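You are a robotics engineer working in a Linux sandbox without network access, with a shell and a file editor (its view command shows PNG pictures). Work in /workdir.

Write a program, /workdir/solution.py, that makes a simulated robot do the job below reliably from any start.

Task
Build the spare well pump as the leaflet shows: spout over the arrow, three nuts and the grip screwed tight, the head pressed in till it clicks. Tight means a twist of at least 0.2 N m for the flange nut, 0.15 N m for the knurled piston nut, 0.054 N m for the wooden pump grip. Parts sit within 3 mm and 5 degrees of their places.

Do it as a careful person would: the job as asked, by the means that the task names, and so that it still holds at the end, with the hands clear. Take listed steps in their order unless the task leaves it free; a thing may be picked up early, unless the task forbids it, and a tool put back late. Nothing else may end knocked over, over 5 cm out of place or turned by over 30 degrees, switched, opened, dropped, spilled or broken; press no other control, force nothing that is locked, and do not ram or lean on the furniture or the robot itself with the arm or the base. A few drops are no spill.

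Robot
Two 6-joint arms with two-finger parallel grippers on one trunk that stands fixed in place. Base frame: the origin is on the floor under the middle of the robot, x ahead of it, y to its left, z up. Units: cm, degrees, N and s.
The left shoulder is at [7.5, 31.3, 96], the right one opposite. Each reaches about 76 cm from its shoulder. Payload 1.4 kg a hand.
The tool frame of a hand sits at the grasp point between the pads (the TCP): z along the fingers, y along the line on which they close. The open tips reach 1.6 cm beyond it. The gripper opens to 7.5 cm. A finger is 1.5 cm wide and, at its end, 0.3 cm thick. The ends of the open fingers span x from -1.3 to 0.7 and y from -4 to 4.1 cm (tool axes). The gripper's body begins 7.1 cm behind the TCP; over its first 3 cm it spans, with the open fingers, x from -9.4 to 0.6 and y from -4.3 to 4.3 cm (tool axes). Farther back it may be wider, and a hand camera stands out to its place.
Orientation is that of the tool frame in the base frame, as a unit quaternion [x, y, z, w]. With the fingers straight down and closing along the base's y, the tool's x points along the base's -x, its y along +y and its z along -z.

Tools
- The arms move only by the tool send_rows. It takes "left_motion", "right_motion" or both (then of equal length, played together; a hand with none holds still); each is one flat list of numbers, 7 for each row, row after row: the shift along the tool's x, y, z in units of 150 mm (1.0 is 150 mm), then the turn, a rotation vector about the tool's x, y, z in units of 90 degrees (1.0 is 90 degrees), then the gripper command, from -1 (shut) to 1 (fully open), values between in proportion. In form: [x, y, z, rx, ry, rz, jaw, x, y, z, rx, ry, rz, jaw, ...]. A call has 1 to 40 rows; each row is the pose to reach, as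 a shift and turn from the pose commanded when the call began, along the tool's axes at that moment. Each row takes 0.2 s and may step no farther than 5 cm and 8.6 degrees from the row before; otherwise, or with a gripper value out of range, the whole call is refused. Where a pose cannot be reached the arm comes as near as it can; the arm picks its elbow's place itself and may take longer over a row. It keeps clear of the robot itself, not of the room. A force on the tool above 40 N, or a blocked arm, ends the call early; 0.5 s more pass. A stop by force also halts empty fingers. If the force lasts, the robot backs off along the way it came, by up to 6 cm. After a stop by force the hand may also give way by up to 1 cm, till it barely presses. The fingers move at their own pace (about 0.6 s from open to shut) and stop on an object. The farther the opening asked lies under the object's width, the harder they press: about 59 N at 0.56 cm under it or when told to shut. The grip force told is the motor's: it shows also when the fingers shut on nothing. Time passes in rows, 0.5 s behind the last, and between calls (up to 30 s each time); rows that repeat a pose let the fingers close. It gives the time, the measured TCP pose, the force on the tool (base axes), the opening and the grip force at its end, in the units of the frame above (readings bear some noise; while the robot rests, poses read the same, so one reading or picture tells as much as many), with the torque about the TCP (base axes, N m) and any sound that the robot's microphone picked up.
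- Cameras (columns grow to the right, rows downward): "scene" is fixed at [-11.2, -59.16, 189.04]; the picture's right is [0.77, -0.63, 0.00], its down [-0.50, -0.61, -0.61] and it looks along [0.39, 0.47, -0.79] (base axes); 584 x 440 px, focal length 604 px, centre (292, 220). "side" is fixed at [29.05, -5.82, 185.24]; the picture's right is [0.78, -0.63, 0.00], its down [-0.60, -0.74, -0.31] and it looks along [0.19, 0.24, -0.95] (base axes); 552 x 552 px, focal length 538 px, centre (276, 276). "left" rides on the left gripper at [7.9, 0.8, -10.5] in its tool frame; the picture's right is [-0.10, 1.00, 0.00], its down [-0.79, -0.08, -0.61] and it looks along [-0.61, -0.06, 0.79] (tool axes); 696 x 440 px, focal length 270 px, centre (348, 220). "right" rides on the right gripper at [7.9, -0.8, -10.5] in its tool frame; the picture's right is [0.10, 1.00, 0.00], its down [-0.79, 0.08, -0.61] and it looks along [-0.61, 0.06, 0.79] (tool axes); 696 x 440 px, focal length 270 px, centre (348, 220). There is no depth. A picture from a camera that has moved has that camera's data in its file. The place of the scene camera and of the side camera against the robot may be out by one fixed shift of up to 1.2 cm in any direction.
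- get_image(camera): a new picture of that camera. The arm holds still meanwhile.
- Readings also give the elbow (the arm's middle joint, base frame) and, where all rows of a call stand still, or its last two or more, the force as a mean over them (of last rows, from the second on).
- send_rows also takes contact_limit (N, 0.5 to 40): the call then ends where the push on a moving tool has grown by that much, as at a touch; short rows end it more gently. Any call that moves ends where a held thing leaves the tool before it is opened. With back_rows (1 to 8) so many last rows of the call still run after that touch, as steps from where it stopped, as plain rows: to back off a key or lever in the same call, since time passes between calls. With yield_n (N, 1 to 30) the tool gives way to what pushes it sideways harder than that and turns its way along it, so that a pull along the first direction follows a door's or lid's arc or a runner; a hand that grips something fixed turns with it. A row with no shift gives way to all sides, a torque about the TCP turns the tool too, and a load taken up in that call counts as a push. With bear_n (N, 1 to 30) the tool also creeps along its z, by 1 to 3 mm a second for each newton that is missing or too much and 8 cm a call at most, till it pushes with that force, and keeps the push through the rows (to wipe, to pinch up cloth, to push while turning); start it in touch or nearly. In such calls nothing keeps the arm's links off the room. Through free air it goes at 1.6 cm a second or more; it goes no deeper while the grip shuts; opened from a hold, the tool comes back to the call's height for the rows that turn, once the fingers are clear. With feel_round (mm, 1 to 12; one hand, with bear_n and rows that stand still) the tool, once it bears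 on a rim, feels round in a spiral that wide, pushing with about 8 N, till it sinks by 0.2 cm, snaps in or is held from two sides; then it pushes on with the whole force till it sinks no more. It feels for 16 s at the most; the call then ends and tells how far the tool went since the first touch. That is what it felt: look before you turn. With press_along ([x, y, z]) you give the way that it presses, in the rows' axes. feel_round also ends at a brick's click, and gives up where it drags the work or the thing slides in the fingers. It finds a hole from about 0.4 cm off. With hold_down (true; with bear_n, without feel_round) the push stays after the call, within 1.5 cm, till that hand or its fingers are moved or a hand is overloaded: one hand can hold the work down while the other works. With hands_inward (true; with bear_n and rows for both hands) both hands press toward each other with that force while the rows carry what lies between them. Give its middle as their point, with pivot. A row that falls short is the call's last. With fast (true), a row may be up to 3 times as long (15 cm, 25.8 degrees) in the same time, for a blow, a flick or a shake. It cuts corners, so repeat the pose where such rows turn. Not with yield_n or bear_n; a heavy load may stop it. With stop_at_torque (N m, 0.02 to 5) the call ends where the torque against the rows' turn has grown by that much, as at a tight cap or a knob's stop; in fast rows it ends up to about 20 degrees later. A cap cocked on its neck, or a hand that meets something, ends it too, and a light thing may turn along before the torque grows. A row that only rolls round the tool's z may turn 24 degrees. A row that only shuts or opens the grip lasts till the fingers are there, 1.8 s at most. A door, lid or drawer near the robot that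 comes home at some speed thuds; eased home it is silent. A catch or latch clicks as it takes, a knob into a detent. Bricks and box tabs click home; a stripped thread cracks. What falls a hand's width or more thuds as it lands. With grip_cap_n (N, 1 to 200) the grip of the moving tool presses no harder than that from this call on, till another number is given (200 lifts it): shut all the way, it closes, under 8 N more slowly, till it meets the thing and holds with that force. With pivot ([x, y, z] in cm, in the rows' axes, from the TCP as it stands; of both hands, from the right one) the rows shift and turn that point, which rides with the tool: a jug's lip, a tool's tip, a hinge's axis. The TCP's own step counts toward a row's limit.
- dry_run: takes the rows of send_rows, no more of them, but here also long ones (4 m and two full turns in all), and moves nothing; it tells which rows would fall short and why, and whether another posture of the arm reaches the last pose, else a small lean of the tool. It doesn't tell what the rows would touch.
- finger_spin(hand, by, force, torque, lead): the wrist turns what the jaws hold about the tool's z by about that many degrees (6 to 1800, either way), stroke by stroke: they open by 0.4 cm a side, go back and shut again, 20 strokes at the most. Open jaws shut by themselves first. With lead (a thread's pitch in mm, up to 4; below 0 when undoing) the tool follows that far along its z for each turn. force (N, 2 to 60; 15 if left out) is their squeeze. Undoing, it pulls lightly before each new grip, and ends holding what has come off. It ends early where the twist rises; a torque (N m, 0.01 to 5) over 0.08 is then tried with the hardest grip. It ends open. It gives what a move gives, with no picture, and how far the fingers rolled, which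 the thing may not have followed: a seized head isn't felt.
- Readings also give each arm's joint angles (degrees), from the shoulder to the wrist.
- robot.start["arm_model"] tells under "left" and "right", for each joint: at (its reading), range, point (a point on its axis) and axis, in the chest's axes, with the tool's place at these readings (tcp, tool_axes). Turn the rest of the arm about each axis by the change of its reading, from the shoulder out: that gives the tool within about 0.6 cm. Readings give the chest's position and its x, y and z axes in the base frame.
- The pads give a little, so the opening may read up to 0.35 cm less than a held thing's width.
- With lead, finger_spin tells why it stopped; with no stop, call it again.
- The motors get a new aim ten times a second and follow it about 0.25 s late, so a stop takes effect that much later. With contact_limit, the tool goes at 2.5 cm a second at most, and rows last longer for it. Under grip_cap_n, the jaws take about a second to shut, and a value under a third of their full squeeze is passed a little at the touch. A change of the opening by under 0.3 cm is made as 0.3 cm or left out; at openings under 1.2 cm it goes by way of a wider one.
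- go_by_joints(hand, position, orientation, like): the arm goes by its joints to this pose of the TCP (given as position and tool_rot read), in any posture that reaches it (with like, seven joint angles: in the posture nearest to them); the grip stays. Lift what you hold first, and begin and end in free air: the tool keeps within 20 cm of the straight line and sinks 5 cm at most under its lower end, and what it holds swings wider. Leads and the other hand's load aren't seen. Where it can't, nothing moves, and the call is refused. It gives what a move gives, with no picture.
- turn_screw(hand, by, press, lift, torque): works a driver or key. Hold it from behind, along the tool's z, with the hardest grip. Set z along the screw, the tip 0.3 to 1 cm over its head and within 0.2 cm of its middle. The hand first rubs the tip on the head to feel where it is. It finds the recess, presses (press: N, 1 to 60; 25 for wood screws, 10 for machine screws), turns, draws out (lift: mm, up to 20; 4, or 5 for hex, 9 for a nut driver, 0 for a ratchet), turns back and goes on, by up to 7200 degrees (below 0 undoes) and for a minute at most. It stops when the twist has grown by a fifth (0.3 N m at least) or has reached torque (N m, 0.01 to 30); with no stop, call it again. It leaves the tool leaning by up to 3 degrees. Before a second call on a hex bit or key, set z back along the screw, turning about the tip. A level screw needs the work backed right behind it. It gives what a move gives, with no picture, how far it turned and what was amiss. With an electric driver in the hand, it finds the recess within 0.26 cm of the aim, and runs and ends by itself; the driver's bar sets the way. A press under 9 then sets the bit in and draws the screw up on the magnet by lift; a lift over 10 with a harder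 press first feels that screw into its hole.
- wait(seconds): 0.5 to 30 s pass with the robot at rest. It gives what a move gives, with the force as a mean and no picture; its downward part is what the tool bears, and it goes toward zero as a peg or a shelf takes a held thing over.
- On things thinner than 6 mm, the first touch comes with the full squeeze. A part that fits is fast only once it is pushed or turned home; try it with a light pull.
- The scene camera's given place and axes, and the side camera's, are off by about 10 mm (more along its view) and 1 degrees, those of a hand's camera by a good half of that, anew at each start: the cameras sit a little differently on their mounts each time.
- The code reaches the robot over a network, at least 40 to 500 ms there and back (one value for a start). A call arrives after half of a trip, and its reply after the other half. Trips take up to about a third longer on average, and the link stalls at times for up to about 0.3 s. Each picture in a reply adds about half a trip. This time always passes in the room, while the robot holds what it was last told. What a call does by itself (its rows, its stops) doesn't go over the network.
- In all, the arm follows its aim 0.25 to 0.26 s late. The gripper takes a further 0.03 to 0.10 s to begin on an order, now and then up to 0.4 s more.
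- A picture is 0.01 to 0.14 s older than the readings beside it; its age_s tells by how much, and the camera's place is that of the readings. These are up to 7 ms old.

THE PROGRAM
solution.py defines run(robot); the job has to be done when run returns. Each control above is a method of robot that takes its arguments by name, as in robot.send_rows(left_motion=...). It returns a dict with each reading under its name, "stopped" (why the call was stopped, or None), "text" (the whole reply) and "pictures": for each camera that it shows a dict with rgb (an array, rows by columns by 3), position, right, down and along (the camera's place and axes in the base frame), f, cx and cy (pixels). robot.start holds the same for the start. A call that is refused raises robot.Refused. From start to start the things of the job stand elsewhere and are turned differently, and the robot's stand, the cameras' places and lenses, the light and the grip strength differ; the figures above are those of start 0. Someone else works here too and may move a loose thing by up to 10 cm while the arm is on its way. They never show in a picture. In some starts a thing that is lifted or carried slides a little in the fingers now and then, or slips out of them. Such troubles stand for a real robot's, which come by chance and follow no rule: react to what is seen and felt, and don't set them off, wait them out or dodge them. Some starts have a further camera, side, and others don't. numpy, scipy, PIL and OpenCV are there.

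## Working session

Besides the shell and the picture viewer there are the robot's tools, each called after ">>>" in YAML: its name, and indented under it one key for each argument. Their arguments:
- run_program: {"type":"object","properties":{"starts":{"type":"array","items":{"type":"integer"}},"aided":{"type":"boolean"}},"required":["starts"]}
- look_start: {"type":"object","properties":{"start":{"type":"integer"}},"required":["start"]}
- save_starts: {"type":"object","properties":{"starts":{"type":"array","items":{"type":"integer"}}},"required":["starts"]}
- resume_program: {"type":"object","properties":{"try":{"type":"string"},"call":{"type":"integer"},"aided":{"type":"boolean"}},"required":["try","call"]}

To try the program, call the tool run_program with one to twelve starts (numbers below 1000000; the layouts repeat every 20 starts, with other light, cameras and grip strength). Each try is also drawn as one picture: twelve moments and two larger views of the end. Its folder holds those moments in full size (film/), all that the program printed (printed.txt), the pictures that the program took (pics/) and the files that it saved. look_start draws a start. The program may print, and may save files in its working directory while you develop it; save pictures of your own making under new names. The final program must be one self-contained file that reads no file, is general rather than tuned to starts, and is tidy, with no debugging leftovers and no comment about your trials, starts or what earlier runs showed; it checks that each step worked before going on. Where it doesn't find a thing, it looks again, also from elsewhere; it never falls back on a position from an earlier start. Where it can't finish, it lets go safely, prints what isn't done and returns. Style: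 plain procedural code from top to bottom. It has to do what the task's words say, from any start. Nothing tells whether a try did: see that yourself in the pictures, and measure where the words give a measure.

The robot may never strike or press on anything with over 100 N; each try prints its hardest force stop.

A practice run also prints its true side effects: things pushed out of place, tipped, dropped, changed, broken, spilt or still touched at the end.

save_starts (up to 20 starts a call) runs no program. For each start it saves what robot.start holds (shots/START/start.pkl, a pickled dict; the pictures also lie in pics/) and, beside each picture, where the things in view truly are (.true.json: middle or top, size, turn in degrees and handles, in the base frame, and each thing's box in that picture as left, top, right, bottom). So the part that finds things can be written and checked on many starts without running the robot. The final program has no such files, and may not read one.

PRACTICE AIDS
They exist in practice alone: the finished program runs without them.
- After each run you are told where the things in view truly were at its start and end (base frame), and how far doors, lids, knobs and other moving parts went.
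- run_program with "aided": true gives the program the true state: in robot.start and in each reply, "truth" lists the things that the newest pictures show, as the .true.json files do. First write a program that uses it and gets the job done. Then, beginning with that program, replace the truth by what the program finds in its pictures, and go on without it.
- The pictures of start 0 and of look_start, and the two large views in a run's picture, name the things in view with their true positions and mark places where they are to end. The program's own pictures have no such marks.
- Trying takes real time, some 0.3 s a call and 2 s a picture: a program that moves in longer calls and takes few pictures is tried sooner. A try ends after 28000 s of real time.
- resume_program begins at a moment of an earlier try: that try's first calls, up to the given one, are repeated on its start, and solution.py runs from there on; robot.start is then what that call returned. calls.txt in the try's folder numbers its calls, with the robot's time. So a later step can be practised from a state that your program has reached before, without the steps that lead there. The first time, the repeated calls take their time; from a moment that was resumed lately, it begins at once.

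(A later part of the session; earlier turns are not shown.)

```bash
cd /workdir && cat src/f_find.py src/g_plan.py src/h_move.py
```

```text
# ---------------------------------------------------------------- finding things by their colours

# Against the board's colour, in logarithms: mean and spread of red/green, blue/green and green; correlation; weight.
PALETTE = ((WOOD, 0.00, 0.00, -0.05, 0.029, 0.038, 0.30, -0.26, 4.0),
           (TABLE, 0.12, -0.06, -0.49, 0.038, 0.054, 0.30, -0.48, 3.0),
           (DARK, -0.02, 0.08, -1.30, 0.053, 0.096, 0.45, -0.63, 0.14),
           (DARK, -0.12, 0.23, -1.00, 0.037, 0.039, 0.48, -0.29, 0.85),
           (BLUE, -0.24, 0.46, -0.92, 0.106, 0.114, 0.45, -0.85, 0.12),
           (BLUE, -0.54, 0.68, -0.85, 0.160, 0.090, 0.45, -0.85, 0.84),
           (BRASS, 0.22, -0.88, -0.79, 0.084, 0.431, 0.40, -0.77, 0.49),
           (BRASS, 0.13, -0.70, -0.49, 0.049, 0.182, 0.40, -0.57, 0.35),
           (BRASS, -0.02, -0.27, 0.09, 0.071, 0.277, 0.30, -0.69, 0.12),
           (LEATHER, 0.31, -0.17, -1.12, 0.101, 0.109, 0.42, -0.61, 1.0),
           (HANDLE, 0.26, -0.23, -0.73, 0.060, 0.111, 0.35, -0.71, 1.0))
# For each part: its main colour, a point deep inside that colour, and the radius of its base.
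MARKS = {'foot': (DARK, (0, 0, 1.4), 6.0), 'gasket': (DARK, (0, 3.8, 0.15), 4.0), 'barrel': (BLUE, (0, 0, 4), 3.0),
         'poppet': (BRASS, (0, 0, 1.7), 0.9), 'nut1': (DARK, (0, 0, 0.8), 0.8), 'nut2': (DARK, (0, 0, 0.8), 0.8),
         'piston': (BRASS, (0, 0, 0.7), 2.05), 'seal': (LEATHER, (0, 0, 0.7), 2.15), 'knurl': (BRASS, (0, 0, 1.3), 1.2),
         'head': (BLUE, (0, 0, 0.8), 2.1), 'grip': (HANDLE, (0, 0, 2.77), 1.0)}


def grid(xs, ys, z):
    return level(np.stack(np.meshgrid(xs, ys, indexing='ij'), -1).reshape(-1, 2), z)


def paint(view):
    """Gives each pixel its chances of being of each colour, with the board's wood as the reference."""
    if 'board' in world.frames:
        points, band = apply(where('board'), grid(np.arange(-14, 15), np.arange(-40, 41), 0)), (40, 90)
    else:
        points, band = grid(np.arange(32, 70), np.arange(-30, 45), BOARD_TOP), (60, 90)
    points = points[in_picture(view, points)]
    points = points[~hidden(view.T[:3, 3], points, view.hands + obstacles())]
    logs = np.log(view.rgb + 0.02)
    logs = np.stack([logs[..., 0] - logs[..., 1], logs[..., 2] - logs[..., 1], logs[..., 1]], -1)
    if len(points) > 40:
        wood = logs[sample(logs, project(view, points)[0])]
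        low, high = np.percentile(wood[:, 2], band)
        wood = np.median(wood[(wood[:, 2] >= low) & (wood[:, 2] <= high)], 0)
        if view.hand not in world.wood or norm((wood - world.wood[view.hand])[:2]) < 0.08:
            world.wood[view.hand] = wood
    logs -= world.wood.get(view.hand, np.float32((0.15, -0.3, -0.3)))
    view.colours = np.zeros(logs.shape[:2] + (8,), np.float32)
    view.colours[..., STEEL] = 0.02
    for colour, *mean, red, blue, green, link, weight in PALETTE:
        r, b, g = np.moveaxis((logs - np.float32(mean)) / np.float32((red, blue, green)), -1, 0)
        away = ((r * r - 2 * link * r * b + b * b) / (1 - link ** 2) + g * g).clip(max=60)
        view.colours[..., colour] += np.exp(-0.5 * away) * (weight / (15.75 * red * blue * green * (1 - link ** 2) ** 0.5))
    view.colours /= view.colours.sum(-1, keepdims=True)


def uncovered(view, bodies):
    """A picture that is 0 where the bodies are and 1 elsewhere."""
    free = np.ones(view.rgb.shape[:2], np.uint8)
    for body, T in bodies:
        for solid in body.solids:
            pixels, depth = project(view, apply(T, solid.corners))
            if depth.max() > 2 and solid.colour not in (WOOD, STEEL):
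                cv2.fillConvexPoly(free, cv2.convexHull(np.rint(pixels).astype(np.int32)), 0)
    free = cv2.erode(free, np.ones((3, 3)))
    free[[0, -1]] = free[:, [0, -1]] = 0
    return free.astype(np.float32)


def find_board(view):
    xs, ys = np.arange(15.0, 95), np.arange(-70.0, 85)
    pixels = sample(view.rgb, project(view, grid(xs, ys, BOARD_TOP))[0])
    plan = ((2 * view.colours[..., WOOD] - 1) * uncovered(view, view.hands))[pixels].reshape(len(xs), len(ys))
    best = (300, None)
    for angle in range(-24, 25, 4):
        cells = apply(turn(Z, -angle), grid(np.arange(-25, 26), np.arange(-46, 47), 0))
        pattern = ((np.abs(cells[:, 0]) < 16) & (np.abs(cells[:, 1]) < 42)).reshape(51, 93).astype(np.float32)
        _, score, _, (j, i) = cv2.minMaxLoc(cv2.matchTemplate(plan, pattern, cv2.TM_CCORR))
        if score > best[0]:
            best = (score, shift(xs[i + 25], ys[j + 46], BOARD_TOP) @ turn(Z, angle))
    if best[1] is not None:
        set_frame('board', None, best[1], (3, 3, 0.01, 0.02, 0.02, 3))
    return best[1] is not None


def inside_board(points):
    """How far points lie inside the board's edge, seen from above."""
    local = apply(inverse(where('board')), points)
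    return np.minimum(16 - np.abs(local[..., 0]), 42 - np.abs(local[..., 1]))


def ground(points):
    return np.where(inside_board(points) > 0, BOARD_TOP, TABLE_TOP) if 'board' in world.frames else BOARD_TOP


def rests(name):
    """The ways a part may lie on a level top: the turn of each, and the height of its origin over the top."""
    headings = {'foot': 24, 'gasket': 24, 'barrel': 24, 'grip': 12}.get(name, 1)
    ways = [(turn(Z, 360 * i / headings), 0.8 if name == 'gasket' else 0.0) for i in range(headings)]
    if name == 'knurl':
        ways += [(turn(Z, heading) @ turn(Y, 90), 1.2) for heading in range(0, 180, 20)]
    if name == 'piston':
        ways += [(turn(Z, heading) @ turn(Y, 96), 2.05) for heading in range(0, 360, 15)]
    if name == 'seal':
        ways += [(turn(Z, heading) @ turn(Y, 28), 1.0) for heading in range(0, 360, 90)]
    return ways


def match(body, T, moves, masked_views, slack):
    """For each move of a shape, how well its colours begin at its outline, give or take some slack."""
    total, count = np.zeros(len(moves)), np.full(len(moves), 4.0)
    for view, mask in masked_views:
        index, outline = facing_edges(view, body, T)
        index = index[outline & (body.colour[index] != STEEL)]
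        edge, eye = trace(view, body, T, index[::len(index) // 70 + 1]), view.T[:3, 3]
        outward = unit(edge.rows[:, :3]) * (slack + 1.6 * edge.depth / view.f)[:, None]
        outer = ~hidden(eye, eye + 2 * (edge.points + outward - eye), [(body, T)])
        inside, outside = (sample(mask, project(view, (edge.points + side * outward)[outer] + moves[:, None])[0])
                           for side in (-1, 1))
        seen, colours = mask[inside] * mask[outside], (edge.colour[outer],)
        total += ((view.colours[inside + colours] - view.colours[outside + colours]) * seen).sum(1)
        count += seen.sum(1)
    return total / count


def find_lens(hand, views):
    """Finds roughly how a camera sits on its mount, from where its own fingers show."""
    axes = LENS[hand][:3, :3]
    moves = np.vstack([grid(*[np.arange(-1.8, 1.8, 0.12)] * 2, depth) for depth in np.arange(-2.4, 2.5, 0.4)])
    scores = -0.01 * ((moves / (0.5, 0.5, 0.8)) ** 2).sum(1)
    for view in views:
        for side, finger in FINGERS.items():
            scores += match(finger, view.tool @ shift(y=side * view.gap[hand] / 2), moves @ (view.tool[:3, :3] @ axes).T,
                            [(view, uncovered(view, []))], 0.03)
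    rows = (where(hand)[:3, :3] @ axes).T @ point_rows(hand, where(hand)[:3, 3], hand + ' lens')
    learn(rows, moves[scores.argmax()], (0.07, 0.07, 0.3))


def scan(name, views, masks):
    """Likely poses of a part on the board or the table, as (score, pose), by the match of its outline."""
    colour, core, base = MARKS[name]
    spacing, body = 0.8 if base >= 3 else 0.35, SHAPES[name]
    spots = apply(where('board'), grid(np.arange(-22, 24, spacing), np.arange(-60, 60, spacing), 0))
    spots = spots[inside_board(spots) > (-2 if base >= 3 else -20)]
    found, heights = [], {}
    for way, lift in rests(name):
        heights.setdefault(round(lift + apply(way, core)[2], 1), []).append(way @ shift(*-np.array(core)))
    for height, ways in heights.items():
        spots[:, 2] = ground(spots) + height
        pixels = [sample(view.rgb, project(view, spots)[0]) for view in views]
        seen = np.array([mask[p] for mask, p in zip(masks, pixels)])
        votes = sum(view.colours[p + (colour,)] * s for view, p, s in zip(views, pixels, seen)) / (seen.sum(0) + 0.3)
        left = np.nonzero(votes > 0.4)[0]
        for _ in range(20):
            if not len(left):
                break
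            near = norm(spots[left] - spots[left[votes[left].argmax()]]) < 3 + base
            group, left = left[near], left[~near]
            middle = spots[group].mean(0)
            order = np.argsort([norm(view.T[:3, 3] - middle) / (s[group].mean() + 0.01) for view, s in zip(views, seen)])
            best = [(views[i], masks[i]) for i in order[:3]]
            for way in ways if len(group) * spacing ** 2 > 0.15 * base ** 2 else ():
                scores = match(body, shift(*middle) @ way, spots[group] - middle, best, 0.5 * spacing - 0.1)
                found.append((scores.max(), shift(*spots[group[scores.argmax()]]) @ way, best))
    found.sort(key=lambda entry: -entry[0])
    moves, finer = spacing * grid(np.linspace(-1, 1, 7), np.linspace(-1, 1, 7), 0), []
    for _, T, best in found[:8]:
        for angle in (-6, -3, 0, 3, 6) if base >= 3 else (0,):
            turned = turn(Z, angle, apply(T, core)) @ T
            scores = match(body, turned, moves, best, 0.08)
            finer.append((scores.max(), shift(*moves[scores.argmax()]) @ turned))
    return finer


def lay(name, T):
    """Enters a part that was found lying at about this pose."""
    core = apply(T, MARKS[name][1])
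    set_frame(name, None, T, np.zeros(6))
    edgy = abs(inside_board(core)) < MARKS[name][2] and name not in ('foot', 'gasket', 'barrel')
    tilt = (12 if name == 'seal' else 3) if edgy else 0.2 if T[2, 2] > 0.99 else 3
    loosen(name, (0.4, 0.4, 0.5 if edgy else 0.3 if name == 'gasket' else 0.03, tilt, tilt, 6), shift(*core))


def search(names, views):
    """Finds those of the named parts that the views show, the clearest one first, and tells which they are."""
    away = names + [rider for name in names for rider in carried(name)]
    parts = [(SHAPES[name], where(name)) for name in world.frames if name in SHAPES and name not in away]
    masks = [uncovered(view, parts + view.hands) for view in views]
    entries = sorted(((score, name, T) for name in names for score, T in scan(name, views, masks)), key=lambda e: -e[0])
    found = {}
    for score, name, T in entries:
        if score > 0.35 and name not in found and distance(apply(T, [MARKS[name][1]]), found.values())[0] > 0.5:
            lay(name, T)
            found[name] = SHAPES[name], T
    return list(found)


# ---------------------------------------------------------------- keeping clear

LEAFLET = shape([loft(level(rectangle(16.5, 45, -23, 23), -1.2), level(rectangle(31, 45, -23, 23), 27), WOOD)], 50.0)
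# Balls that cover the gripper's body, its wrist and its camera: x, y, z and radius.
BALLS = np.array([(x, y, -8.2, 2.2) for x in (-7.4, -4.3, -1.2) for y in (-2.3, 2.3)]
                 + [(-4.4, 0, -12, 3.2), (-4.4, 0, -16.6, 3.6), (-8.5, 0, -16.6, 4.2), (0.5, 0, -11, 1.0),
                    (3, 0, -11, 0.8), (5.5, 0, -11, 0.8), (8.5, 0.8, -11.2, 1.6)])


def hand_balls(hand, poses, gap):
    """Middles and radii of balls that cover a hand and its forearm, for many poses."""
    points = [apply(shift(y=side * gap / 2), FINGERS[side].at[::3]) for side in (1, -1)]
    points += [[(x, side * (gap / 2 + 2.4), z) for x in (-9.3, -6, -2.5, 0.9) for z in (-6, -9)] for side in (1, -1)]
    points = np.vstack(points)
    radii = np.r_[0.7 * np.clip(-(points[:, 2] + 1) / 5, 0, 1), BALLS[:, 3], np.full(5, 4.5)]
    points = np.vstack([points, BALLS[:, :3] * (1, SIDE[hand], 1)])
    middles = points @ poses[:, :3, :3].transpose(0, 2, 1) + poses[:, None, :3, 3]
    return np.concatenate([middles, forearm(hand, poses)], 1), radii


def carried(holder):
    """The parts that ride with a hand or with another part."""
    held = [name for name in PARTS if name in world.frames and world.frames[name].parent == holder]
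    return held + [rider for name in held for rider in carried(name)]


def obstacles(skip=()):
    bodies = [(SHAPES[name], where(name)) for name in PARTS if name in world.frames and name not in skip]
    return bodies + ([(LEAFLET, where('board'))] if 'board' in world.frames else [])


def clearance(hand, poses, gap, bodies, load=(), other=None):
    """For each pose, how far a hand and its load are from the top, the bodies, the other hand and the end of reach."""
    poses = np.array(poses)
    readings = poses @ (inverse(where(hand)) @ shift(*world.errors[hand][18:]) @ world.read[hand])
    readings[:, :3, 3] -= world.errors[hand][18:]
    result = joints(hand, readings)[1] / 2 - 1
    reached = result > -1
    if reached.any():
        poses = poses[reached]
        middles, radii = hand_balls(hand, poses, gap)
        if len(load):
            middles = np.concatenate([middles, load @ poses[:, :3, :3].transpose(0, 2, 1) + poses[:, None, :3, 3]], 1)
            radii = np.r_[radii, np.zeros(len(load))]
        points = middles.reshape(-1, 3)
        free = np.minimum(distance(points, bodies, 8.5), points[:, 2] - ground(points) + 0.3)
        if other is not None:
            free = np.minimum(free, distance_to_hand(points, OTHER[hand], other))
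        result[reached] = np.minimum(result[reached], (free.reshape(len(poses), -1) - radii).min(1))
    return result


def distance_to_hand(points, hand, T):
    middles, radii = hand_balls(hand, T[None], world.gap[hand])
    result = distance(points, hand_bodies(T, world.gap[hand]), 8.5)
    for middle, radius in zip(middles[0][radii > 0.75], radii[radii > 0.75]):
        result = np.minimum(result, norm(points - middle) - radius)
    return result


def load_points(hand):
    points = [apply(inverse(where(hand)) @ where(name), SHAPES[name].at[::5]) for name in carried(hand)]
    return np.vstack(points) if points else ()


def natural(hand, T, offset, share):
    """A pose moved from T toward the shoulder, aside and up, and turned by some share toward the arm's own direction."""
    out = unit((T[:3, 3] - shoulder(hand)) * (1, 1, 0))
    point = T[:3, 3] + offset @ np.array([-out, np.cross(Z, out), Z])
    pitch = between(T[:3, 2], -Z)
    easy = aim(point, bearing(out), pitch if carried(hand) else max(pitch, 45))
    T = shift(*point - T[:3, 3]) @ T
    return T @ pose(share * step_of(inverse(T) @ easy))


def find_way(hand, goal, gap):
    """The shortest of many ways by which a hand gets to a goal untouched, with its load over the table, or None."""
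    start, bodies, load, other = where(hand), obstacles(carried(hand)), load_points(hand), where(OTHER[hand])
    ends = clearance(hand, [start, goal], gap, bodies, load, other) - 0.25
    chance, ways, top = np.random.default_rng(1), [[start, goal]], max(start[2, 3], goal[2, 3])
    for i in range(600):
        size, vias = 3 + i / 24, []
        for T in (start, goal):
            offset = size * chance.uniform((-0.5, -0.6, 0), (1, 0.6, 1)) * (1, i % 3 == 0, 1)
            vias.append(natural(hand, T, offset + (top - T[2, 3]) * chance.integers(2) * Z, max(chance.uniform(-0.5, 1), 0)))
        ways.append([start] + (vias, vias[:1], vias[1:], vias)[i % 4] + [goal])
    if len(load):
        rim = min(inside_board(start[:3, 3]), inside_board(goal[:3, 3]), 0) - 0.1
        ways = [way for way in ways if min(inside_board(T[:3, 3]) for T in way) > rim]
    ways.sort(key=lambda way: sum(norm(b[:3, 3] - a[:3, 3]) for a, b in zip(way, way[1:])))
    for berth in (2.0, 0.6):
        for way in ways:
            poses = [start] + [T for a, b in zip(way, way[1:]) for T in glide(a, b, 1.5, 6.0)]
            gone = np.r_[0, np.cumsum(norm(np.diff([T[:3, 3] for T in poses], axis=0)))]
            need = np.minimum(berth, np.minimum(ends[0] + 0.15 * gone, ends[1] + 0.15 * (gone[-1] - gone)))
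            if all((clearance(hand, poses[k::4], gap, bodies, load, other) >= need[k::4]).all()
                   for k in (2, 0, 1, 3) if k < len(poses)):
                return way[1:]
    return None


# ---------------------------------------------------------------- moving and looking

TRIM_LIMIT = np.array([1.5, 1.5, 1.5, 4, 4, 4])
# Degrees by which each joint trails its command per N m.
GIVE = np.degrees(1 / np.array([360, 360, 360, 13.5, 13.5, 13.5]))
# A thing counts as lost once it has been missed in this many pictures in a row.
MISSES = 3


def note(reply):
    world.reply = reply
    world.clicked |= 'snap' in reply['text'] or 'click' in reply['text']
    for hand in HANDS:
        note_pose(hand, read_pose(reply, hand))
        world.gap[hand] = reply[hand + '_finger_gap']


def send(legs, **options):
    """Plays rows of (commanded pose, opening) for one hand or both, and tells whether all of them ran."""
    motion = {}
    for hand, rows in legs.items():
        back = inverse(world.sent[hand])
        motion[hand + '_motion'] = [float(value) for T, gap in rows
                                    for value in (*step_of(back @ T) / (15, 15, 15, 90, 90, 90), 2 * gap / OPEN - 1)]
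    reply = world.robot.send_rows(**motion, **options)
    note(reply)
    done = not reply['stopped'] and 'out of reach' not in reply['text']
    for hand, rows in legs.items():
        world.sent[hand], world.jaw[hand] = rows[-1]
        if not done:
            world.sent[hand], world.trim[hand] = world.read[hand], np.eye(4)
    for hand, grasp in list(world.grasp.items()):
        if grasp.part == 'gasket' and 'left the tool' in (reply['stopped'] or '') or world.gap[hand] < grasp.least:
            release(hand)
            world.misses[grasp.part] = MISSES
            raise Trouble(f'the {grasp.part} has slipped out of the {hand} hand')
    return done


def command(hand, T):
    return reading_for(hand, T) @ world.trim[hand]


def play(hand, poses, gap):
    return all(send({hand: [(T, gap) for T in poses[i:i + 40]]}) for i in range(0, len(poses), 40))


def go(hand, T, gap=None, step=2.0):
    """Moves a hand straight to a pose."""
    return play(hand, glide(world.sent[hand], command(hand, T), step, 8.2), world.jaw[hand] if gap is None else gap)


def miss(hand, T):
    """How far a hand is from a pose, with 8 degrees counted as a centimetre."""
    step = step_of(inverse(where(hand)) @ T)
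    return max(norm(step[:3]), norm(step[3:]) / 8)


def settle(hand, T, marks, tolerance, upward=0.4):
    """Moves through free air until the marks, given in the tool's axes, truly are where the pose T puts them."""
    for _ in range(8):
        go(hand, T)
        misses = apply(T, marks) - apply(where(hand), marks)
        if norm(misses * (1, 1, upward)).max() < tolerance:
            break
        step = step_of(inverse(where(hand)) @ T)
        trim = step_of(world.trim[hand]) + step * (0.9 if norm(step[:3]) > 0.3 else 0.4)
        world.trim[hand] = pose(trim.clip(-TRIM_LIMIT, TRIM_LIMIT))


def push(hand, stations, force):
    """Commands a hand so far beyond each (pose, point) that its soft joints put just this force on the point."""
    poses = [world.sent[hand]]
    for T, point in stations:
        reading = reading_for(hand, T)
        q = joints(hand, reading)[0]
        ideal, axes, _ = chain(hand, q)
        torques = np.degrees(axes.T @ np.r_[force, np.cross(point, force)]) / 100
        beyond = chain(hand, q + torques * (GIVE + world.errors[hand][12:18]))[0] @ inverse(ideal) @ reading
        poses += glide(poses[-1], beyond, 1.0, 3.0)
    return play(hand, poses[1:] + 3 * poses[-1:], world.jaw[hand])


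def set_jaws(hand, gap, rows=1, **options):
    send({hand: [(world.sent[hand], min(gap, OPEN))] * rows}, **options)


def travel(hand, goal, gap=None, first=True):
    """Takes a hand through free air to a pose; if need be, the other hand gets out of the way."""
    for attempt in range(3):
        way = find_way(hand, goal, world.gap[hand] if gap is None else max(gap, world.gap[hand]))
        if not carried(hand):
            world.trim[hand] = np.eye(4)
        if way is not None and all(go(hand, T, gap, 4.0) for T in way):
            return
        if attempt == 0 and first and not carried(OTHER[hand]):
            park(OTHER[hand], False)
        elif way is None:
            break
    raise Trouble(f'the {hand} hand finds no free way')


def park(hand, first=True):
    T = aim((27, 38 * SIDE[hand], 101), -10 * SIDE[hand], 20)
    if miss(hand, T) > 3:
        travel(hand, T, None, first)


def make_room(hand, goal):
    """Parks the other hand if it is idle and near to where this one is going."""
    other = OTHER[hand]
    middles, radii = hand_balls(hand, np.array([goal, goal @ shift(z=-4)]), OPEN)
    free = distance_to_hand(middles.reshape(-1, 3), other, where(other)).reshape(2, -1) - radii
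    if free.min() < 3.9 and not carried(other):
        park(other)


def picture(hand):
    view = new_view(hand, world.robot.get_image(camera=hand)['pictures'][hand])
    paint(view)
    return view


def count_misses(report):
    for name, verdict in report.items():
        if name in PARTS and verdict.size > 40:
            world.misses[name] = world.misses[name] + 1 if poor(verdict) else 0


def look(hand):
    view = picture(hand)
    view.report = digest(view)
    count_misses(view.report)
    return view


def look_both(hand):
    return look(OTHER[hand]), look(hand)


def watch(hand, point, partner):
    """Sets a hand's camera on a point, looking across the line of sight of the partner hand at the given pose."""
    poses = [aim(point, heading, pitch) @ shift(-1.5, 0, -far)
             for heading in range(-120, 121, 10) for pitch in (35, 50, 65, 80) for far in (7, 11, 15, 20)]
    free = clearance(hand, poses, OPEN, obstacles(), other=partner)
    bodies = hand_bodies(partner, world.gap[OTHER[hand]]) + obstacles(carried(OTHER[hand]))
    sight = unit((point - apply(partner, LENS[OTHER[hand]][:3, 3])) * (1, 1, 0))
    best = (-9, None)
    for T, room in zip(poses, free):
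        if room > 2:
            eye = apply(T, LENS[hand][:3, 3])
            way = unit(point - eye)
            marks = point - 1.2 * way + np.outer((-0.5, 0, 0.5), np.cross(way, Z)) + 0.3 * Z
            score = (1 - abs(way @ sight) - 0.5 * abs(way[2] + 0.4) - hidden(eye, marks, bodies).mean()
                     - 0.03 * norm(point - eye) + 0.1 * min(room, 5) - 0.002 * miss(hand, T))
            best = max(best, (score, T), key=lambda entry: entry[0])
    if best[1] is None:
        raise Trouble(f'the {hand} hand finds no place to watch from')
    if miss(hand, best[1]) > 2:
        travel(hand, best[1], OPEN)
```

```bash
cd /workdir && cat src/i_handle.py
```

```text
# ---------------------------------------------------------------- taking and setting down

# For each grasp: the part, the point on it between the pads, its width there, how far out on the pads, the squeeze.
GRASPS = {key: SimpleNamespace(part=part, point=np.array(point, float), width=width, pads=np.array([0.15, 0, out]),
                               squeeze=squeeze, opening=min(width + 1.8, OPEN), least=width - (0.6 if squeeze else 2))
          for key, part, point, width, out, squeeze in (
              ('stud1', 'foot', (0, -STUD_Y, 5.2), 0.76, 0.6, 200), ('stud2', 'foot', (0, STUD_Y, 5.2), 0.76, 0.6, 200),
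              ('gasket', 'gasket', (0, 0, 0.15), 6.16, 1.2, None), ('poppet', 'poppet', (0, 0, 2.8), 1.26, 1.15, 30),
              ('barrel', 'barrel', (0, 0, 10.6), 5.56, 0.0, 200), ('nut1', 'nut1', (0, 0, 1.1), 2.62, 1.0, 30),
              ('nut2', 'nut2', (0, 0, 1.1), 2.62, 1.0, 30), ('piston', 'piston', (0, 0, 15.0), 0.78, 0.3, 200),
              ('neck', 'piston', (0, 0, 13.3), 0.78, 0.9, 200), ('shank', 'piston', (0, 0, 10.0), 0.78, 0.95, 12),
              ('disc', 'piston', (0, 0, 0.15), 4.06, 1.1, 200), ('seal', 'seal', (0, 0, 1.25), 4.24, 1.15, 15),
              ('knurl', 'knurl', (0, 0, 2.05), 2.44, 0.9, 40), ('head', 'head', (0, 0, 1.3), 5.76, 0.9, 200),
              ('grip', 'grip', (0, 0, 2.77), 2.16, 0.2, 200))}


def hold_on(key, heading, pitch):
    """The tool's pose in a part's own frame when it has that grasp."""
    return aim(GRASPS[key].point, heading, pitch) @ shift(*-GRASPS[key].pads)


def heading_of(T):
    return wrap(bearing(T[:3, 1]) - 90)


def upright(hold, point, heading):
    """The tool's pose when a part, held as given, stands upright on a point."""
    return shift(*point) @ turn(Z, heading - heading_of(hold)) @ hold


def holds_for(key, T, pitches):
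    """Ways to hold a part that is at the pose T: from all round if it stands, else with level jaws along it."""
    if T[2, 2] > 0.5:
        headings = (90, -90) if key in ('gasket', 'grip') else range(0, 360, 10)
        return [hold_on(key, heading, pitch) for pitch in pitches for heading in headings]
    return [inverse(T) @ aim(apply(T, GRASPS[key].point), bearing(T[:3, 2]) + back, pitch) @ shift(*-GRASPS[key].pads)
            for pitch in (0, 10, -10, 20, -20, 30, 40, 50) for back in (0, 180)]


def room_to_take(hand, key, poses):
    """How free a hand is at each of these poses, on its way in and on its way up."""
    name, poses = GRASPS[key].part, np.array(poses)
    bodies = obstacles([name] + carried(name))
    return np.min([clearance(hand, P, GRASPS[key].opening, bodies) + extra
                   for P, extra in ((poses, 0.3), (poses @ shift(z=-4), -0.3), (shift(z=3) @ poses, 0))], 0)


def choose_hold(key, T, pitches, rate=None):
    """The hand and the hold that suit best at the pose T, and by rate(hand, holds) for what comes after, or None."""
    holds, best = np.array(holds_for(key, T, pitches)), (0, None)
    for hand in HANDS:
        free = room_to_take(hand, key, T @ holds)
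        good = np.nonzero(free > 0.45)[0]
        if len(good):
            later = rate(hand, holds[good]) if rate else np.ones(len(good))
            scores = (np.minimum(free[good], 1.5) + joints(hand, T @ holds[good])[1].clip(max=30) / 40
                      + 2 * np.minimum(later, 1.5) - 0.3 * good / len(holds) - 9 * (later < 0.3))
            best = max(best, (scores.max(), (hand, holds[good[scores.argmax()]])), key=lambda entry: entry[0])
    return best[1]


def expect(name, *views):
    if not any(name in view.report and view.report[name].size > 20 and not poor(view.report[name]) for view in views):
        world.misses[name] = MISSES
        raise Trouble(f'the {name} is not where it should be')


def reach(hand, key, hold):
    """Brings the open fingers round a part, looking on the way."""
    grasp = GRASPS[key]
    make_room(hand, where(grasp.part) @ hold)
    travel(hand, where(grasp.part) @ hold @ shift(z=-4), grasp.opening)
    expect(grasp.part, look(hand))
    go(hand, where(grasp.part) @ hold @ shift(z=-1.5))
    view = look(hand)
    settle(hand, where(grasp.part) @ hold, [grasp.pads], 0.13, 1.0)
    return view


def shut_on(hand, grasp, squeeze):
    set_jaws(hand, 0.0, 3, grip_cap_n=squeeze)
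    if abs(world.gap[hand] + 0.15 - grasp.width) > 0.45:
        raise Trouble(f'the {grasp.part} is not between the fingers')


def take_hold(hand, key):
    """Shuts the jaws on a part, which then rides with the hand, centred between the pads."""
    grasp = GRASPS[key]
    if key == 'gasket':
        set_jaws(hand, grasp.width - 0.8, 3)
        SHAPES[key] = gasket_shape(world.gap[hand] / grasp.width)
    else:
        shut_on(hand, grasp, grasp.squeeze)
    loosen(grasp.part, (0.06, 0.4, 0.06, 3, 1, 3), where(hand) @ shift(*grasp.pads))
    attach(grasp.part, hand)
    world.grasp[hand] = grasp
    for _ in range(2):
        across = where(hand)[:3, 1]
        points = apply(where(grasp.part), grasp.point + np.outer((-0.6, 0.6), Z))
        learn([across @ point_rows(grasp.part, point, hand) for point in points],
              (where(hand)[:3, 3] - points) @ across, (0.05, 0.05))


def release(hand, parent=None):
    """Notes that a hand holds nothing any more."""
    grasp = world.grasp.pop(hand)
    if world.frames[grasp.part].parent == hand:
        attach(grasp.part, parent)
    SHAPES['gasket'] = gasket_shape(1.0)
    loosen(grasp.part, (0.1, 0.1, 0.1, 1, 1, 1))
    return grasp


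def let_go(hand, parent=None):
    set_jaws(hand, release(hand, parent).opening, 2, grip_cap_n=200)
    withdraw(hand)


def withdraw(hand):
    world.trim[hand] = np.eye(4)
    go(hand, where(hand) @ shift(z=-4))


def slacken(hand, amount=1.0):
    """Allows that the held part has slid or swung between the pads."""
    grasp = world.grasp[hand]
    loosen(grasp.part, np.array((0.15, 0.02, 0.15, 0.4, 4, 0.4)) * amount, where(hand) @ shift(*grasp.pads))


def pick(hand, key, hold):
    reach(hand, key, hold)
    take_hold(hand, key)
    go(hand, shift(z=3.5) @ where(hand))
    slacken(hand)
    expect(GRASPS[key].part, look(hand))


def take_from(hand, key, heading, pitch):
    """Takes hold of an upright part with the fingers toward heading; the other hand lets go of it."""
    name = GRASPS[key].part
    giver = world.frames[name].parent
    reach(hand, key, hold_on(key, heading - bearing(where(name)[:3, 0]), pitch))
    take_hold(hand, key)
    if giver in HANDS:
        let_go(giver)
        slacken(hand)
        look_both(hand)


def supposing(poses, test):
    """The outcome of a test if some parts were at other poses."""
    frames = world.frames
    world.frames = {**frames, **{name: SimpleNamespace(parent=None, T=T) for name, T in poses.items()}}
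    outcome = test()
    world.frames = frames
    return outcome


def lanes():
    """Points along which the hands have to pass before the piston goes in."""
    ends = [(shoulder(hand), world.site) for hand in HANDS]
    for name in ('gasket', 'barrel'):
        if not on_seat(name):
            ends += [(shoulder('left'), where(name)[:3, 3]), (world.site, where(name)[:3, 3])]
    return np.vstack([np.linspace(a, b, 30) for a, b in ends])


def spare_spots(name):
    """Free spots on the board, the handiest first."""
    spots = apply(where('board'), grid(np.arange(-12.5, 13, 2.5), np.arange(-38, 39, 2.5), 0))
    free = distance(spots + Z, obstacles([name] + carried(name)) + world.reserved, 12)
    far = np.min([norm((spots - shoulder(hand))[:, :2]) for hand in HANDS], 0)
    scores = free.clip(max=8) - 0.15 * np.abs(far - 42) - 0.08 * norm(spots - where(name)[:3, 3])
    if name == 'piston':
        scores += 0.7 * norm((spots[:, None] - lanes())[..., :2]).min(1).clip(max=17)
    order = np.argsort(-scores)
    return spots[order[(free > MARKS[name][2] + 2)[order]]]


def set_down(hand, test=lambda: True):
    """Sets the held part down on a free spot, if possible so that a test passes with it there."""
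    name = world.grasp[hand].part
    ways = [np.eye(4)] + [shift(z=1.2) @ turn(Y, angle) for angle in (90, -90) if name == 'knurl']
    hold = upright(inverse(world.frames[name].T), (0, 0, 0), 0)
    choices = []
    for spot in spare_spots(name):
        for way in ways:
            poses = np.array([shift(*spot) @ turn(Z, angle) @ way for angle in range(0, 360, 15)])
            free = room_to_take(hand, name, poses @ hold)
            if free.max() > 0.4:
                choices.append(poses[(np.minimum(free, 0.8) + joints(hand, poses @ hold)[1] / 100).argmax()])
                break
        if len(choices) == 60:
            break
    if not choices:
        raise Trouble(f'there is no place to set the {name} down')
    T = next((T for T in choices if supposing({name: T}, test)), choices[0])
    make_room(hand, T @ hold)
    travel(hand, shift(z=2) @ T @ hold)
    slacken(hand)
    look(hand)
    hold = upright(inverse(world.frames[name].T), (0, 0, 0), 0)
    settle(hand, shift(z=0.5) @ T @ hold, [world.grasp[hand].pads], 0.2, 1.0)
    go(hand, shift(z=-0.15) @ T @ hold, step=0.3)
    yaw = bearing((inverse(T) @ where(name))[:3, 0])
    let_go(hand)
    lay(name, T @ turn(Z, yaw))
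    expect(name, look(hand))


def make_way(plan, keep=()):
    """Moves aside the loose parts that are in the way of a plan, and gives that plan, or None."""
    if plan():
        return plan()
    away = {name: shift(z=-99) for name in SMALL_PARTS if world.frames[name].parent is None and name not in keep}
    if supposing(away, plan):
        for name in sorted(away, key=lambda name: name == 'piston'):
            others = {other: away[other] for other in away if other != name}
            if supposing(others, plan):
                away = others
        for name in list(away):
            del away[name]
            move_aside(name, partial(supposing, away, plan), keep)
    return plan()


def move_aside(name, test, keep=()):
    if name == 'piston' and where(name)[2, 2] < 0.5:
        return stand_piston(test, keep)
    taker = make_way(lambda: choose_hold(name, where(name), SEATS[name].pitches + (25, 15)), (name, *keep))
    if not taker:
        raise Trouble(f'the {name} is out of reach')
    pick(taker[0], name, taker[1])
    set_down(taker[0], test)


def stand_piston(test, keep):
    """Raises the lying piston by its rod, which turns between the lightly shut pads, and stands it on the board."""
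    T = where('piston')
    rim, point = apply(T, unit(T[2, :3] * (-1, -1, 0)) * 2.03), apply(T, GRASPS['shank'].point)
    arc = [turn(unit(np.cross(T[:3, 2], Z)), share * between(T[:3, 2], Z), rim) for share in np.linspace(0, 1, 16)]
    shifts = [shift(*apply(A, point) - point) for A in arc]
    shifts.append(shift(z=4) @ shifts[-1])

    def rate(hand, holds):
        return np.min([clearance(hand, S @ T @ holds, 1.0, obstacles(['piston']) + [(DISC, A @ T)])
                       for S, A in zip(shifts[1::3], arc[1::3] + arc[-1:])], 0)

    taker = make_way(lambda: choose_hold('shank', T, (), rate), ('piston', *keep))
    if not taker:
        raise Trouble('the piston is out of reach')
    hand, hold = taker
    reach(hand, 'shank', hold)
    take_hold(hand, 'shank')
    start = where(hand)
    send({hand: [(command(hand, S @ start), 0.0) for S in shifts + shifts[-1:] * 3]})
    set_jaws(hand, 0.0, 3, grip_cap_n=200)
    hanging = shift(*apply(where(hand), GRASPS['shank'].pads) - GRASPS['shank'].point)
    set_frame('piston', hand, inverse(where(hand)) @ hanging, (0.05, 0.05, 0.3, 0.5, 0.5, 0.1))
    slacken(hand, 2)
    expect('piston', look(hand))
    set_down(hand, test)


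# ---------------------------------------------------------------- fitting parts together

# For each part: what it goes on and where it enters that, how far down it sinks by itself and how far in the end,
# how closely it has to be lined up, and the pitches and the headings, for the left hand, that suit for it.
SEATS = {name: SimpleNamespace(base=base, point=point, rest=rest, home=home, tolerance=tolerance, pitches=pitches,
                               headings=headings)
         for name, base, point, rest, home, tolerance, pitches, headings in (
             ('gasket', 'foot', (0, 0, STUD_TOP), 2.9, 2.9, 0.07, (35, 25, 45), (-90,)),
             ('poppet', 'foot', (0, 0, FLANGE_TOP), 1.54, 1.54, 0.08, (40, 30, 50), (-50, -70, -30)),
             ('barrel', 'foot', (0, 0, STUD_TOP), 2.6, 2.6, 0.07, (45, 55, 35, 65), (-50,)),
             ('nut1', 'foot', (0, -STUD_Y, STUD_TOP), 0.97, 1.8, 0.06, (50, 45, 40), (-55, -35, -15, 5)),
             ('nut2', 'foot', (0, STUD_Y, STUD_TOP), 0.97, 1.8, 0.06, (50, 45, 40), (-55, -35, -15, 5)),
             ('piston', 'barrel', (0, 0, BARREL_HEIGHT), 10.2, 10.2, 0.08, (70, 60, 80), (-45, -30, -60)),
             ('seal', 'piston', (0, 0, ROD_TOP), 15.05, 15.05, 0.07, (45, 35, 55), (-45, -30, -60)),
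             ('knurl', 'piston', (0, 0, ROD_TOP), 14.1, 14.81, 0.06, (50, 40, 55), (-45, -30, -60)),
             ('head', 'piston', (0, 0, ROD_TOP), 6.4, 6.85, 0.06, (45, 35, 55), (-40, -30, -55)),
             ('grip', 'piston', (0, 0, ROD_TOP), 1.03, 1.42, 0.06, (45, 40, 50, 35), (-45, -55, -35)))}


def entry(name):
    return apply(where(SEATS[name].base), SEATS[name].point)


def depth_of(name):
    return (entry(name) - where(name)[:3, 3]) @ where(SEATS[name].base)[:3, 2]


def on_seat(name, margin=0.0):
    """Tells whether a part has entered its seat, or is within a margin of that."""
    return (name in SEATS and SEATS[name].base in world.frames and name in world.frames
            and norm((where(name)[:3, 3] - entry(name))[:2]) < 0.6 + margin
            and 0.2 - margin < depth_of(name) < SEATS[name].home + 0.6)


def seat(name, depth, doubt):
    """Enters a part as sitting at some depth on its seat."""
    base = SEATS[name].base
    yaw = bearing((inverse(where(base)) @ where(name))[:3, 0])
    set_frame(name, base, shift(*SEATS[name].point) @ shift(z=-depth) @ turn(Z, yaw), doubt)


def over_seat(name, hold, heading, height):
    """The tool's pose when a part, held as given, is at some height over its entry, the fingers toward heading."""
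    T = upright(hold, entry(name) + height * Z, heading)
    if name in ('gasket', 'barrel'):
        period = 360 if name == 'barrel' else 180
        skew = bearing(where('foot')[:3, 0]) - bearing((T @ inverse(hold))[:3, 0])
        T = turn(Z, (skew + period / 2) % period - period / 2, entry(name)) @ T
    return T


def held_at(name, heading, height):
    return over_seat(name, inverse(world.frames[name].T), heading, height)


def holes(name):
    """The points of a held part that have to meet their counterparts, in the tool's axes."""
    ys = (STUD_Y, -STUD_Y) if name in ('gasket', 'barrel') else (0,)
    return apply(world.frames[name].T, [(0, y, 0) for y in ys])


def room_at_seat(name, hand, holds, heading):
    """For each hold on a part, how free the hand is over the seat and where it lets go."""
    bodies = obstacles([name] + carried(name) + ['piston'] * (SEATS[name].base == 'piston'))
    lowest = {'seal': 6.5, 'knurl': 6.0}.get(name, SEATS[name].rest)
    return np.min([clearance(hand, [over_seat(name, hold, heading, height) for hold in holds], GRASPS[name].opening, bodies)
                   + extra for height, extra in ((2, 0), (-lowest, 0.8))], 0)


def plan_fetch(name):
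    """The hand, the hold and the heading at the seat for a part, or None."""
    def rates(hand, holds):
        return np.array([room_at_seat(name, hand, holds, heading * SIDE[hand]).clip(max=1.5) - 0.05 * i
                         for i, heading in enumerate(SEATS[name].headings)])

    taker = choose_hold(name, where(name), SEATS[name].pitches, lambda hand, holds: rates(hand, holds).max(0))
    return taker and (*taker, SEATS[name].headings[rates(taker[0], taker[1:]).argmax()] * SIDE[taker[0]])


def fetch(name):
    """Takes a part and brings it over its seat, with the other hand's camera on it; gives hand and heading."""
    for _ in range(3):
        plan = not (name == 'piston' and where(name)[2, 2] < 0.5) and make_way(partial(plan_fetch, name), (name,))
        if plan:
            break
        move_aside(name, partial(plan_fetch, name))
    else:
        raise Trouble(f'no hand can bring the {name} to its place')
    hand, hold, heading = plan
    pick(hand, name, hold)
    if room_at_seat(name, hand, [inverse(world.frames[name].T)], heading)[0] < 0:
        raise Trouble(f'the {name} has swung too far in the fingers')
    make_room(hand, held_at(name, heading, 2))
    travel(hand, held_at(name, heading, 2))
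    watch(OTHER[hand], entry(name), where(hand))
    slacken(hand)
    expect(name, *look_both(hand))
    return hand, heading


def enter(hand, name, heading, depths=(0.7,)):
    """Lines a held part up over its seat with both cameras and lets it in by the first few millimetres."""
    tolerance = SEATS[name].tolerance
    for _ in range(5):
        for _ in range(5):
            settle(hand, held_at(name, heading, 0.35), holes(name), 0.8 * tolerance)
            look_both(hand)
            misses = apply(held_at(name, heading, 0.35), holes(name)) - apply(where(hand), holes(name))
            if norm(misses * (1, 1, 0.3)).max() < tolerance:
                break
        for depth in depths:
            go(hand, held_at(name, heading, -depth), step=0.15)
            slacken(hand)
            look_both(hand)
            if (apply(where(hand), holes(name))[:, 2] > entry(name)[2] - depth + 0.4).any():
                break
        else:
            return
        go(hand, held_at(name, heading, 0.8), step=0.3)
        slacken(hand)
        look_both(hand)
    raise Trouble(f'the {name} does not go in')


def bring_in(name):
    """Ends with a part in a hand and entered into its seat; gives hand and heading."""
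    def rate(hand, holds):
        return np.array([1.5 - abs(heading_of(where(name) @ hold) + 50 * SIDE[hand]) / 60 for hold in holds])

    if on_seat(name):
        taker = choose_hold(name, where(name), SEATS[name].pitches, rate)
        if not taker:
            raise Trouble(f'the {name} is out of reach')
        hand, hold = taker
        reach(hand, name, hold)
        take_hold(hand, name)
        watch(OTHER[hand], entry(name), where(hand))
        return hand, heading_of(where(hand))
    hand, heading = fetch(name)
    enter(hand, name, heading, (0.7, 2.1) if carried(name) else (0.7,))
    return hand, heading
```

```bash
cd /workdir && cat src/j_screw.py src/k_foot.py
```

```text
# ---------------------------------------------------------------- screwing

def find_on_seat(name, views):
    """Finds how far down its stud or rod a part sits, and lets it ride with that from now on."""
    depths = np.arange(SEATS[name].home - 1.6, SEATS[name].home + 0.3, 0.05)
    scores = match(SHAPES[name], where(SEATS[name].base) @ shift(*SEATS[name].point), -np.outer(depths, Z),
                   [(view, uncovered(view, view.hands)) for view in views], 0.05)
    seat(name, depths[scores.argmax()], (0.03, 0.03, 0.1, 1, 1, 0.1))
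    for view in views:
        view.report = digest(view)
    expect(name, *views)


def plan_strokes(hand, key, pitches):
    """The hold and the widest free range of headings for turning a part clockwise about its axis, or None."""
    name, other = GRASPS[key].part, where(OTHER[hand]) if carried(OTHER[hand]) else None
    headings, bodies, best = np.arange(130, -131, -5), obstacles([name, 'seal'] if name == 'knurl' else [name]), (0, None)
    for pitch in pitches:
        job = SimpleNamespace(key=key, hold=hold_on(key, 0, pitch), gap=GRASPS[key].width + 1.4)
        poses = np.array([stroke_pose(job, heading) for heading in headings])
        sunk = shift(z=0 if name == 'piston' else depth_of(name) - SEATS[name].home) @ poses
        free = np.minimum(*(clearance(hand, P, job.gap, bodies, other=other) for P in (poses, sunk)))
        free[1:][np.abs(np.diff(joints(hand, poses)[0][:, :3], axis=0)).max(1) > 7] = 0
        for count in range(5, 18):
            room = np.lib.stride_tricks.sliding_window_view(free, count).min(1)
            score = count + 10 * min(room.max(), 0.7) + min(room.max(), 2)
            if room.max() > 0.2 and score > best[0]:
                windows = np.nonzero(room > room.max() - 0.08)[0]
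                job.first = headings[windows[len(windows) // 2]]
                job.last = job.first - 5 * (count - 1)
                best = (score, job)
    return best[1]


def find_strokes(hand, key, pitches):
    job = make_way(partial(plan_strokes, hand, key, pitches))
    if not job:
        raise Trouble(f'the {hand} hand has no room to turn the {GRASPS[key].part}')
    return job


def stroke_pose(job, heading):
    grasp = GRASPS[job.key]
    return shift(*apply(where(grasp.part), grasp.point) - grasp.point + 0.3 * Z) @ turn(Z, heading) @ job.hold


def sweep(hand, job, start, end, gap, count=5):
    """Rows that work the jaws and then take a hand round the job's axis, easing in and out."""
    shares = (1 - np.cos(np.linspace(0, np.pi, count + 1))) / 2
    return [(command(hand, stroke_pose(job, start + share * (end - start))), gap) for share in shares]


def begin_strokes(hand, job):
    middle = (job.first + job.last) / 2
    travel(hand, stroke_pose(job, middle) @ shift(z=-3), job.gap)
    expect(GRASPS[job.key].part, look(hand))
    settle(hand, stroke_pose(job, middle), [GRASPS[job.key].pads], 0.15, 1.0)
    world.trim[hand] = pose(step_of(world.trim[hand]) * (0.5, 0.5, 0.5, 0, 0, 0))
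    send({hand: sweep(hand, job, middle, job.first, job.gap)}, fast=True)


def three_strokes(jobs):
    """Turns parts on by three quick strokes, with one hand or with both; after a stop the hands begin anew."""
    legs = {}
    for hand, job in jobs.items():
        shut = 0.1 if job.key == 'neck' else GRASPS[job.key].width - 0.35
        legs[hand] = 3 * (sweep(hand, job, job.first, job.last, shut) + sweep(hand, job, job.last, job.first, job.gap))
    if not send(legs, fast=True):
        for hand, job in jobs.items():
            set_jaws(hand, job.gap, 2)
            go(hand, shift(z=0.3) @ where(hand) @ shift(z=-3))
            look(hand)
        for hand, job in jobs.items():
            begin_strokes(hand, job)


def run_down(jobs):
    """Turns nuts down their threads until they sink no farther."""
    depths = {hand: [] for hand in jobs}
    for hand, job in jobs.items():
        begin_strokes(hand, job)
    while jobs:
        three_strokes(jobs)
        for hand, job in list(jobs.items()):
            loosen(job.key, (0, 0, 0.1, 0, 0, 0))
            if OTHER[hand] in world.grasp:
                slacken(OTHER[hand], 0.5)
            look(hand)
            depths[hand].append(depth_of(job.key))
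            stalled = len(depths[hand]) > 3 and depths[hand][-1] < max(depths[hand][:-3]) + 0.05
            if stalled and depths[hand][-1] < SEATS[job.key].home - 0.25:
                raise Trouble(f'the {job.key} does not run down its thread')
            if stalled or depths[hand][-1] > SEATS[job.key].home - 0.02:
                jobs = {other: jobs[other] for other in jobs if other != hand}


def twist_on(hand):
    return world.reply[hand + '_wrist_torque'][2]


def tighten(hand, job, twist):
    """Slow strokes with the hardest grip, whose pads slip before a thread suffers, until three have met this twist."""
    end, felt = max(job.last, job.first - 55), []
    while sum(value > twist for value in felt) < 3:
        if len(felt) == 20:
            raise Trouble(f'the {job.key} does not get tight')
        go(hand, stroke_pose(job, job.first), job.gap)
        shut_on(hand, GRASPS[job.key], 200)
        rows = sweep(hand, job, job.first, end, 0.0, 10)
        send({hand: rows + rows[-1:] * 3})
        loaded = twist_on(hand)
        set_jaws(hand, job.gap, 4)
        felt.append(loaded - twist_on(hand))
        go(hand, stroke_pose(job, end))
        send({hand: sweep(hand, job, end, job.first, job.gap)}, fast=True)
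        loosen(job.key, (0, 0, 0.03, 0, 0, 0))
        if OTHER[hand] in world.grasp:
            slacken(OTHER[hand], 0.5)
        look(hand)
    if depth_of(job.key) < SEATS[job.key].home - 0.25:
        raise Trouble(f'the {job.key} is stuck above its seat')
    withdraw(hand)


# ---------------------------------------------------------------- bringing the foot within reach of both hands

# Drawn by a stud, the foot turns about a point this far along the line of its studs; the pull that it takes.
TRAIL, PULL = 18.0, 11.0


def strain(points):
    """How far a place for the foot is outside of where both hands work at ease."""
    far = np.max([norm((points - shoulder(hand))[..., :2]) for hand in HANDS], 0)
    return np.max([far - 56.5, points[..., 0] - 52.5, 50.5 - points[..., 0], 0 * far], 0)


def foot_goal():
    """The nearest handy pose at which the foot is free on the board, its arrow toward the robot."""
    outline = SHAPES['foot'].at[::10] * (-1, -1, 0)
    bodies = obstacles(['foot', *SMALL_PARTS, *carried('foot')]) + world.fixtures
    spots = grid(np.arange(46, 70), np.arange(-12, 25), BOARD_TOP)
    for spot in spots[np.argsort(4 * strain(spots) + norm(spots - where('foot')[:3, 3]))]:
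        if inside_board(outline + spot).min() > 0 and distance(outline + spot + 2 * Z, bodies, 6).min() > 4.5:
            return shift(*spot) @ turn(Z, 180)
    raise Trouble('there is no room for the foot')


def dragged(T, key, way):
    """The poses through which the foot goes when a stud is drawn along a straight way."""
    poses, count = [T], int(norm(way)) + 1
    for _ in range(count):
        stud = apply(poses[-1], GRASPS[key].point)
        line = unit((stud - poses[-1][:3, 3]) * (1, 1, 0))
        angle = np.degrees(np.cross(line, way / count)[2] / TRAIL)
        poses.append(shift(*way / count) @ turn(Z, angle, stud) @ poses[-1])
    return poses


def next_drag(T, goal):
    """Which stud to draw next and along what way, or None if the foot is near enough to its goal."""
    skew = wrap(bearing(goal[:3, 0]) - bearing(T[:3, 0]))
    near = norm((goal - T)[:2, 3])
    if abs(skew) < 10 and (near < 1.5 or near < 4 and strain(T[:3, 3]) < 2):
        return None
    ahead = goal @ turn(Z, np.clip(skew, -50, 50) - skew)
    ways = {key: (apply(ahead, GRASPS[key].point) - apply(T, GRASPS[key].point)) * (1, 1, 0) for key in ('stud1', 'stud2')}
    for key, way in ways.items():
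        across = np.cross(Z, unit((apply(T, GRASPS[key].point) - T[:3, 3]) * (1, 1, 0)))
        way += across * np.clip(skew / 15, -5, 5) * (abs(skew) > 30)
    key = max(ways, key=lambda key: norm(ways[key]))
    return key, ways[key] * min(1, 12 / norm(ways[key]))


def foot_track(goal):
    poses = [where('foot')]
    for _ in range(20):
        drag = next_drag(poses[-1], goal)
        if drag:
            poses += dragged(poses[-1], *drag)[2::2]
    return [(SHAPES['foot'], T) for T in poses + [goal]]


def off_track(name, track):
    """Tells whether a part is out of the way of the foot, and, if it is the standing piston, of the hands."""
    points = apply(where(name), SHAPES[name].at[::5])
    points[:, 2] = BOARD_TOP + 0.7
    if name == 'piston' and where(name)[2, 2] > 0.5:
        return distance(points, track, 9).min() > 5 and norm((lanes() - points[0])[:, :2]).min() > 8
    return distance(points, track, 9).min() > 2


def find_foot(hand, guess, stud):
    """Finds how the foot has turned about the stud by which it was drawn."""
    view, moves = picture(hand), grid(*[np.arange(-1.5, 1.6, 0.3)] * 2, 0)
    turned = [turn(Z, angle, stud) @ guess for angle in range(-24, 25, 3)]
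    masked = [(view, uncovered(view, view.hands))]
    scores = np.array([match(SHAPES['foot'], T, moves, masked, 0.15) for T in turned])
    i, j = np.unravel_index(scores.argmax(), scores.shape)
    lay('foot', shift(*moves[j]) @ turned[i])
    view.report = digest(view)
    expect('foot', view)


def plan_drag(goal):
    """The stud, the way, the hand and the hold for the next drag, or None."""
    key, way = next_drag(where('foot'), goal)
    other = 'stud1' if key == 'stud2' else 'stud2'
    for key, way in ((key, way), (key, way / 2), (other, 6 * unit((goal - where('foot'))[:3, 3]))):
        poses, point = dragged(where('foot'), key, way), GRASPS[key].point

        def rate(hand, holds):
            return np.min([clearance(hand, shift(*apply(T, point) - apply(poses[0], point)) @ poses[0] @ holds,
                                     GRASPS[key].opening, obstacles(['foot']) + [(FAR_STUD[key], T)]) - 0.5
                           for T in (poses[0], poses[len(poses) // 2], poses[-1])], 0)

        taker = choose_hold(key, poses[0], (40, 30, 50, 60), rate)
        if taker:
            return key, way, *taker
    return None


def drag(key, way, hand, hold):
    reach(hand, key, hold)
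    shut_on(hand, GRASPS[key], 200)
    start, stud = where(hand), apply(where('foot'), GRASPS[key].point)
    steps = np.linspace(0, 1, int(norm(way) / 0.7) + 2)
    for share, pull in ((steps[:1], PULL), (steps[1:], PULL), (steps[-1:], 0)):
        if not push(hand, [(shift(*way * s) @ start, stud + way * s) for s in share], pull * unit(way)):
            break
    moved = (where(hand) - start)[:3, 3] * (1, 1, 0)
    set_jaws(hand, GRASPS[key].opening, 2)
    go(hand, shift(z=3) @ where(hand) @ shift(z=-5))
    find_foot(hand, dragged(where('foot'), key, moved)[-1], stud + moved)


def place_foot():
    goal = foot_goal()
    world.site = goal[:3, 3]
    for _ in range(30):
        if not next_drag(where('foot'), goal):
            world.site, world.reserved = where('foot')[:3, 3], world.fixtures
            return
        track = foot_track(goal)
        world.reserved = world.fixtures + track[::3] + track[-1:]
        blocking = [name for name in SMALL_PARTS if not on_seat(name) and not off_track(name, track)]
        if blocking:
            name = min(blocking, key=lambda name: where(name)[0, 3] - 50 * (name == 'piston'))
            move_aside(name, partial(off_track, name, track))
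        else:
            plan = make_way(partial(plan_drag, goal))
            if not plan:
                raise Trouble('the foot is out of reach')
            drag(*plan)
    raise Trouble('the foot does not get to its place')
```

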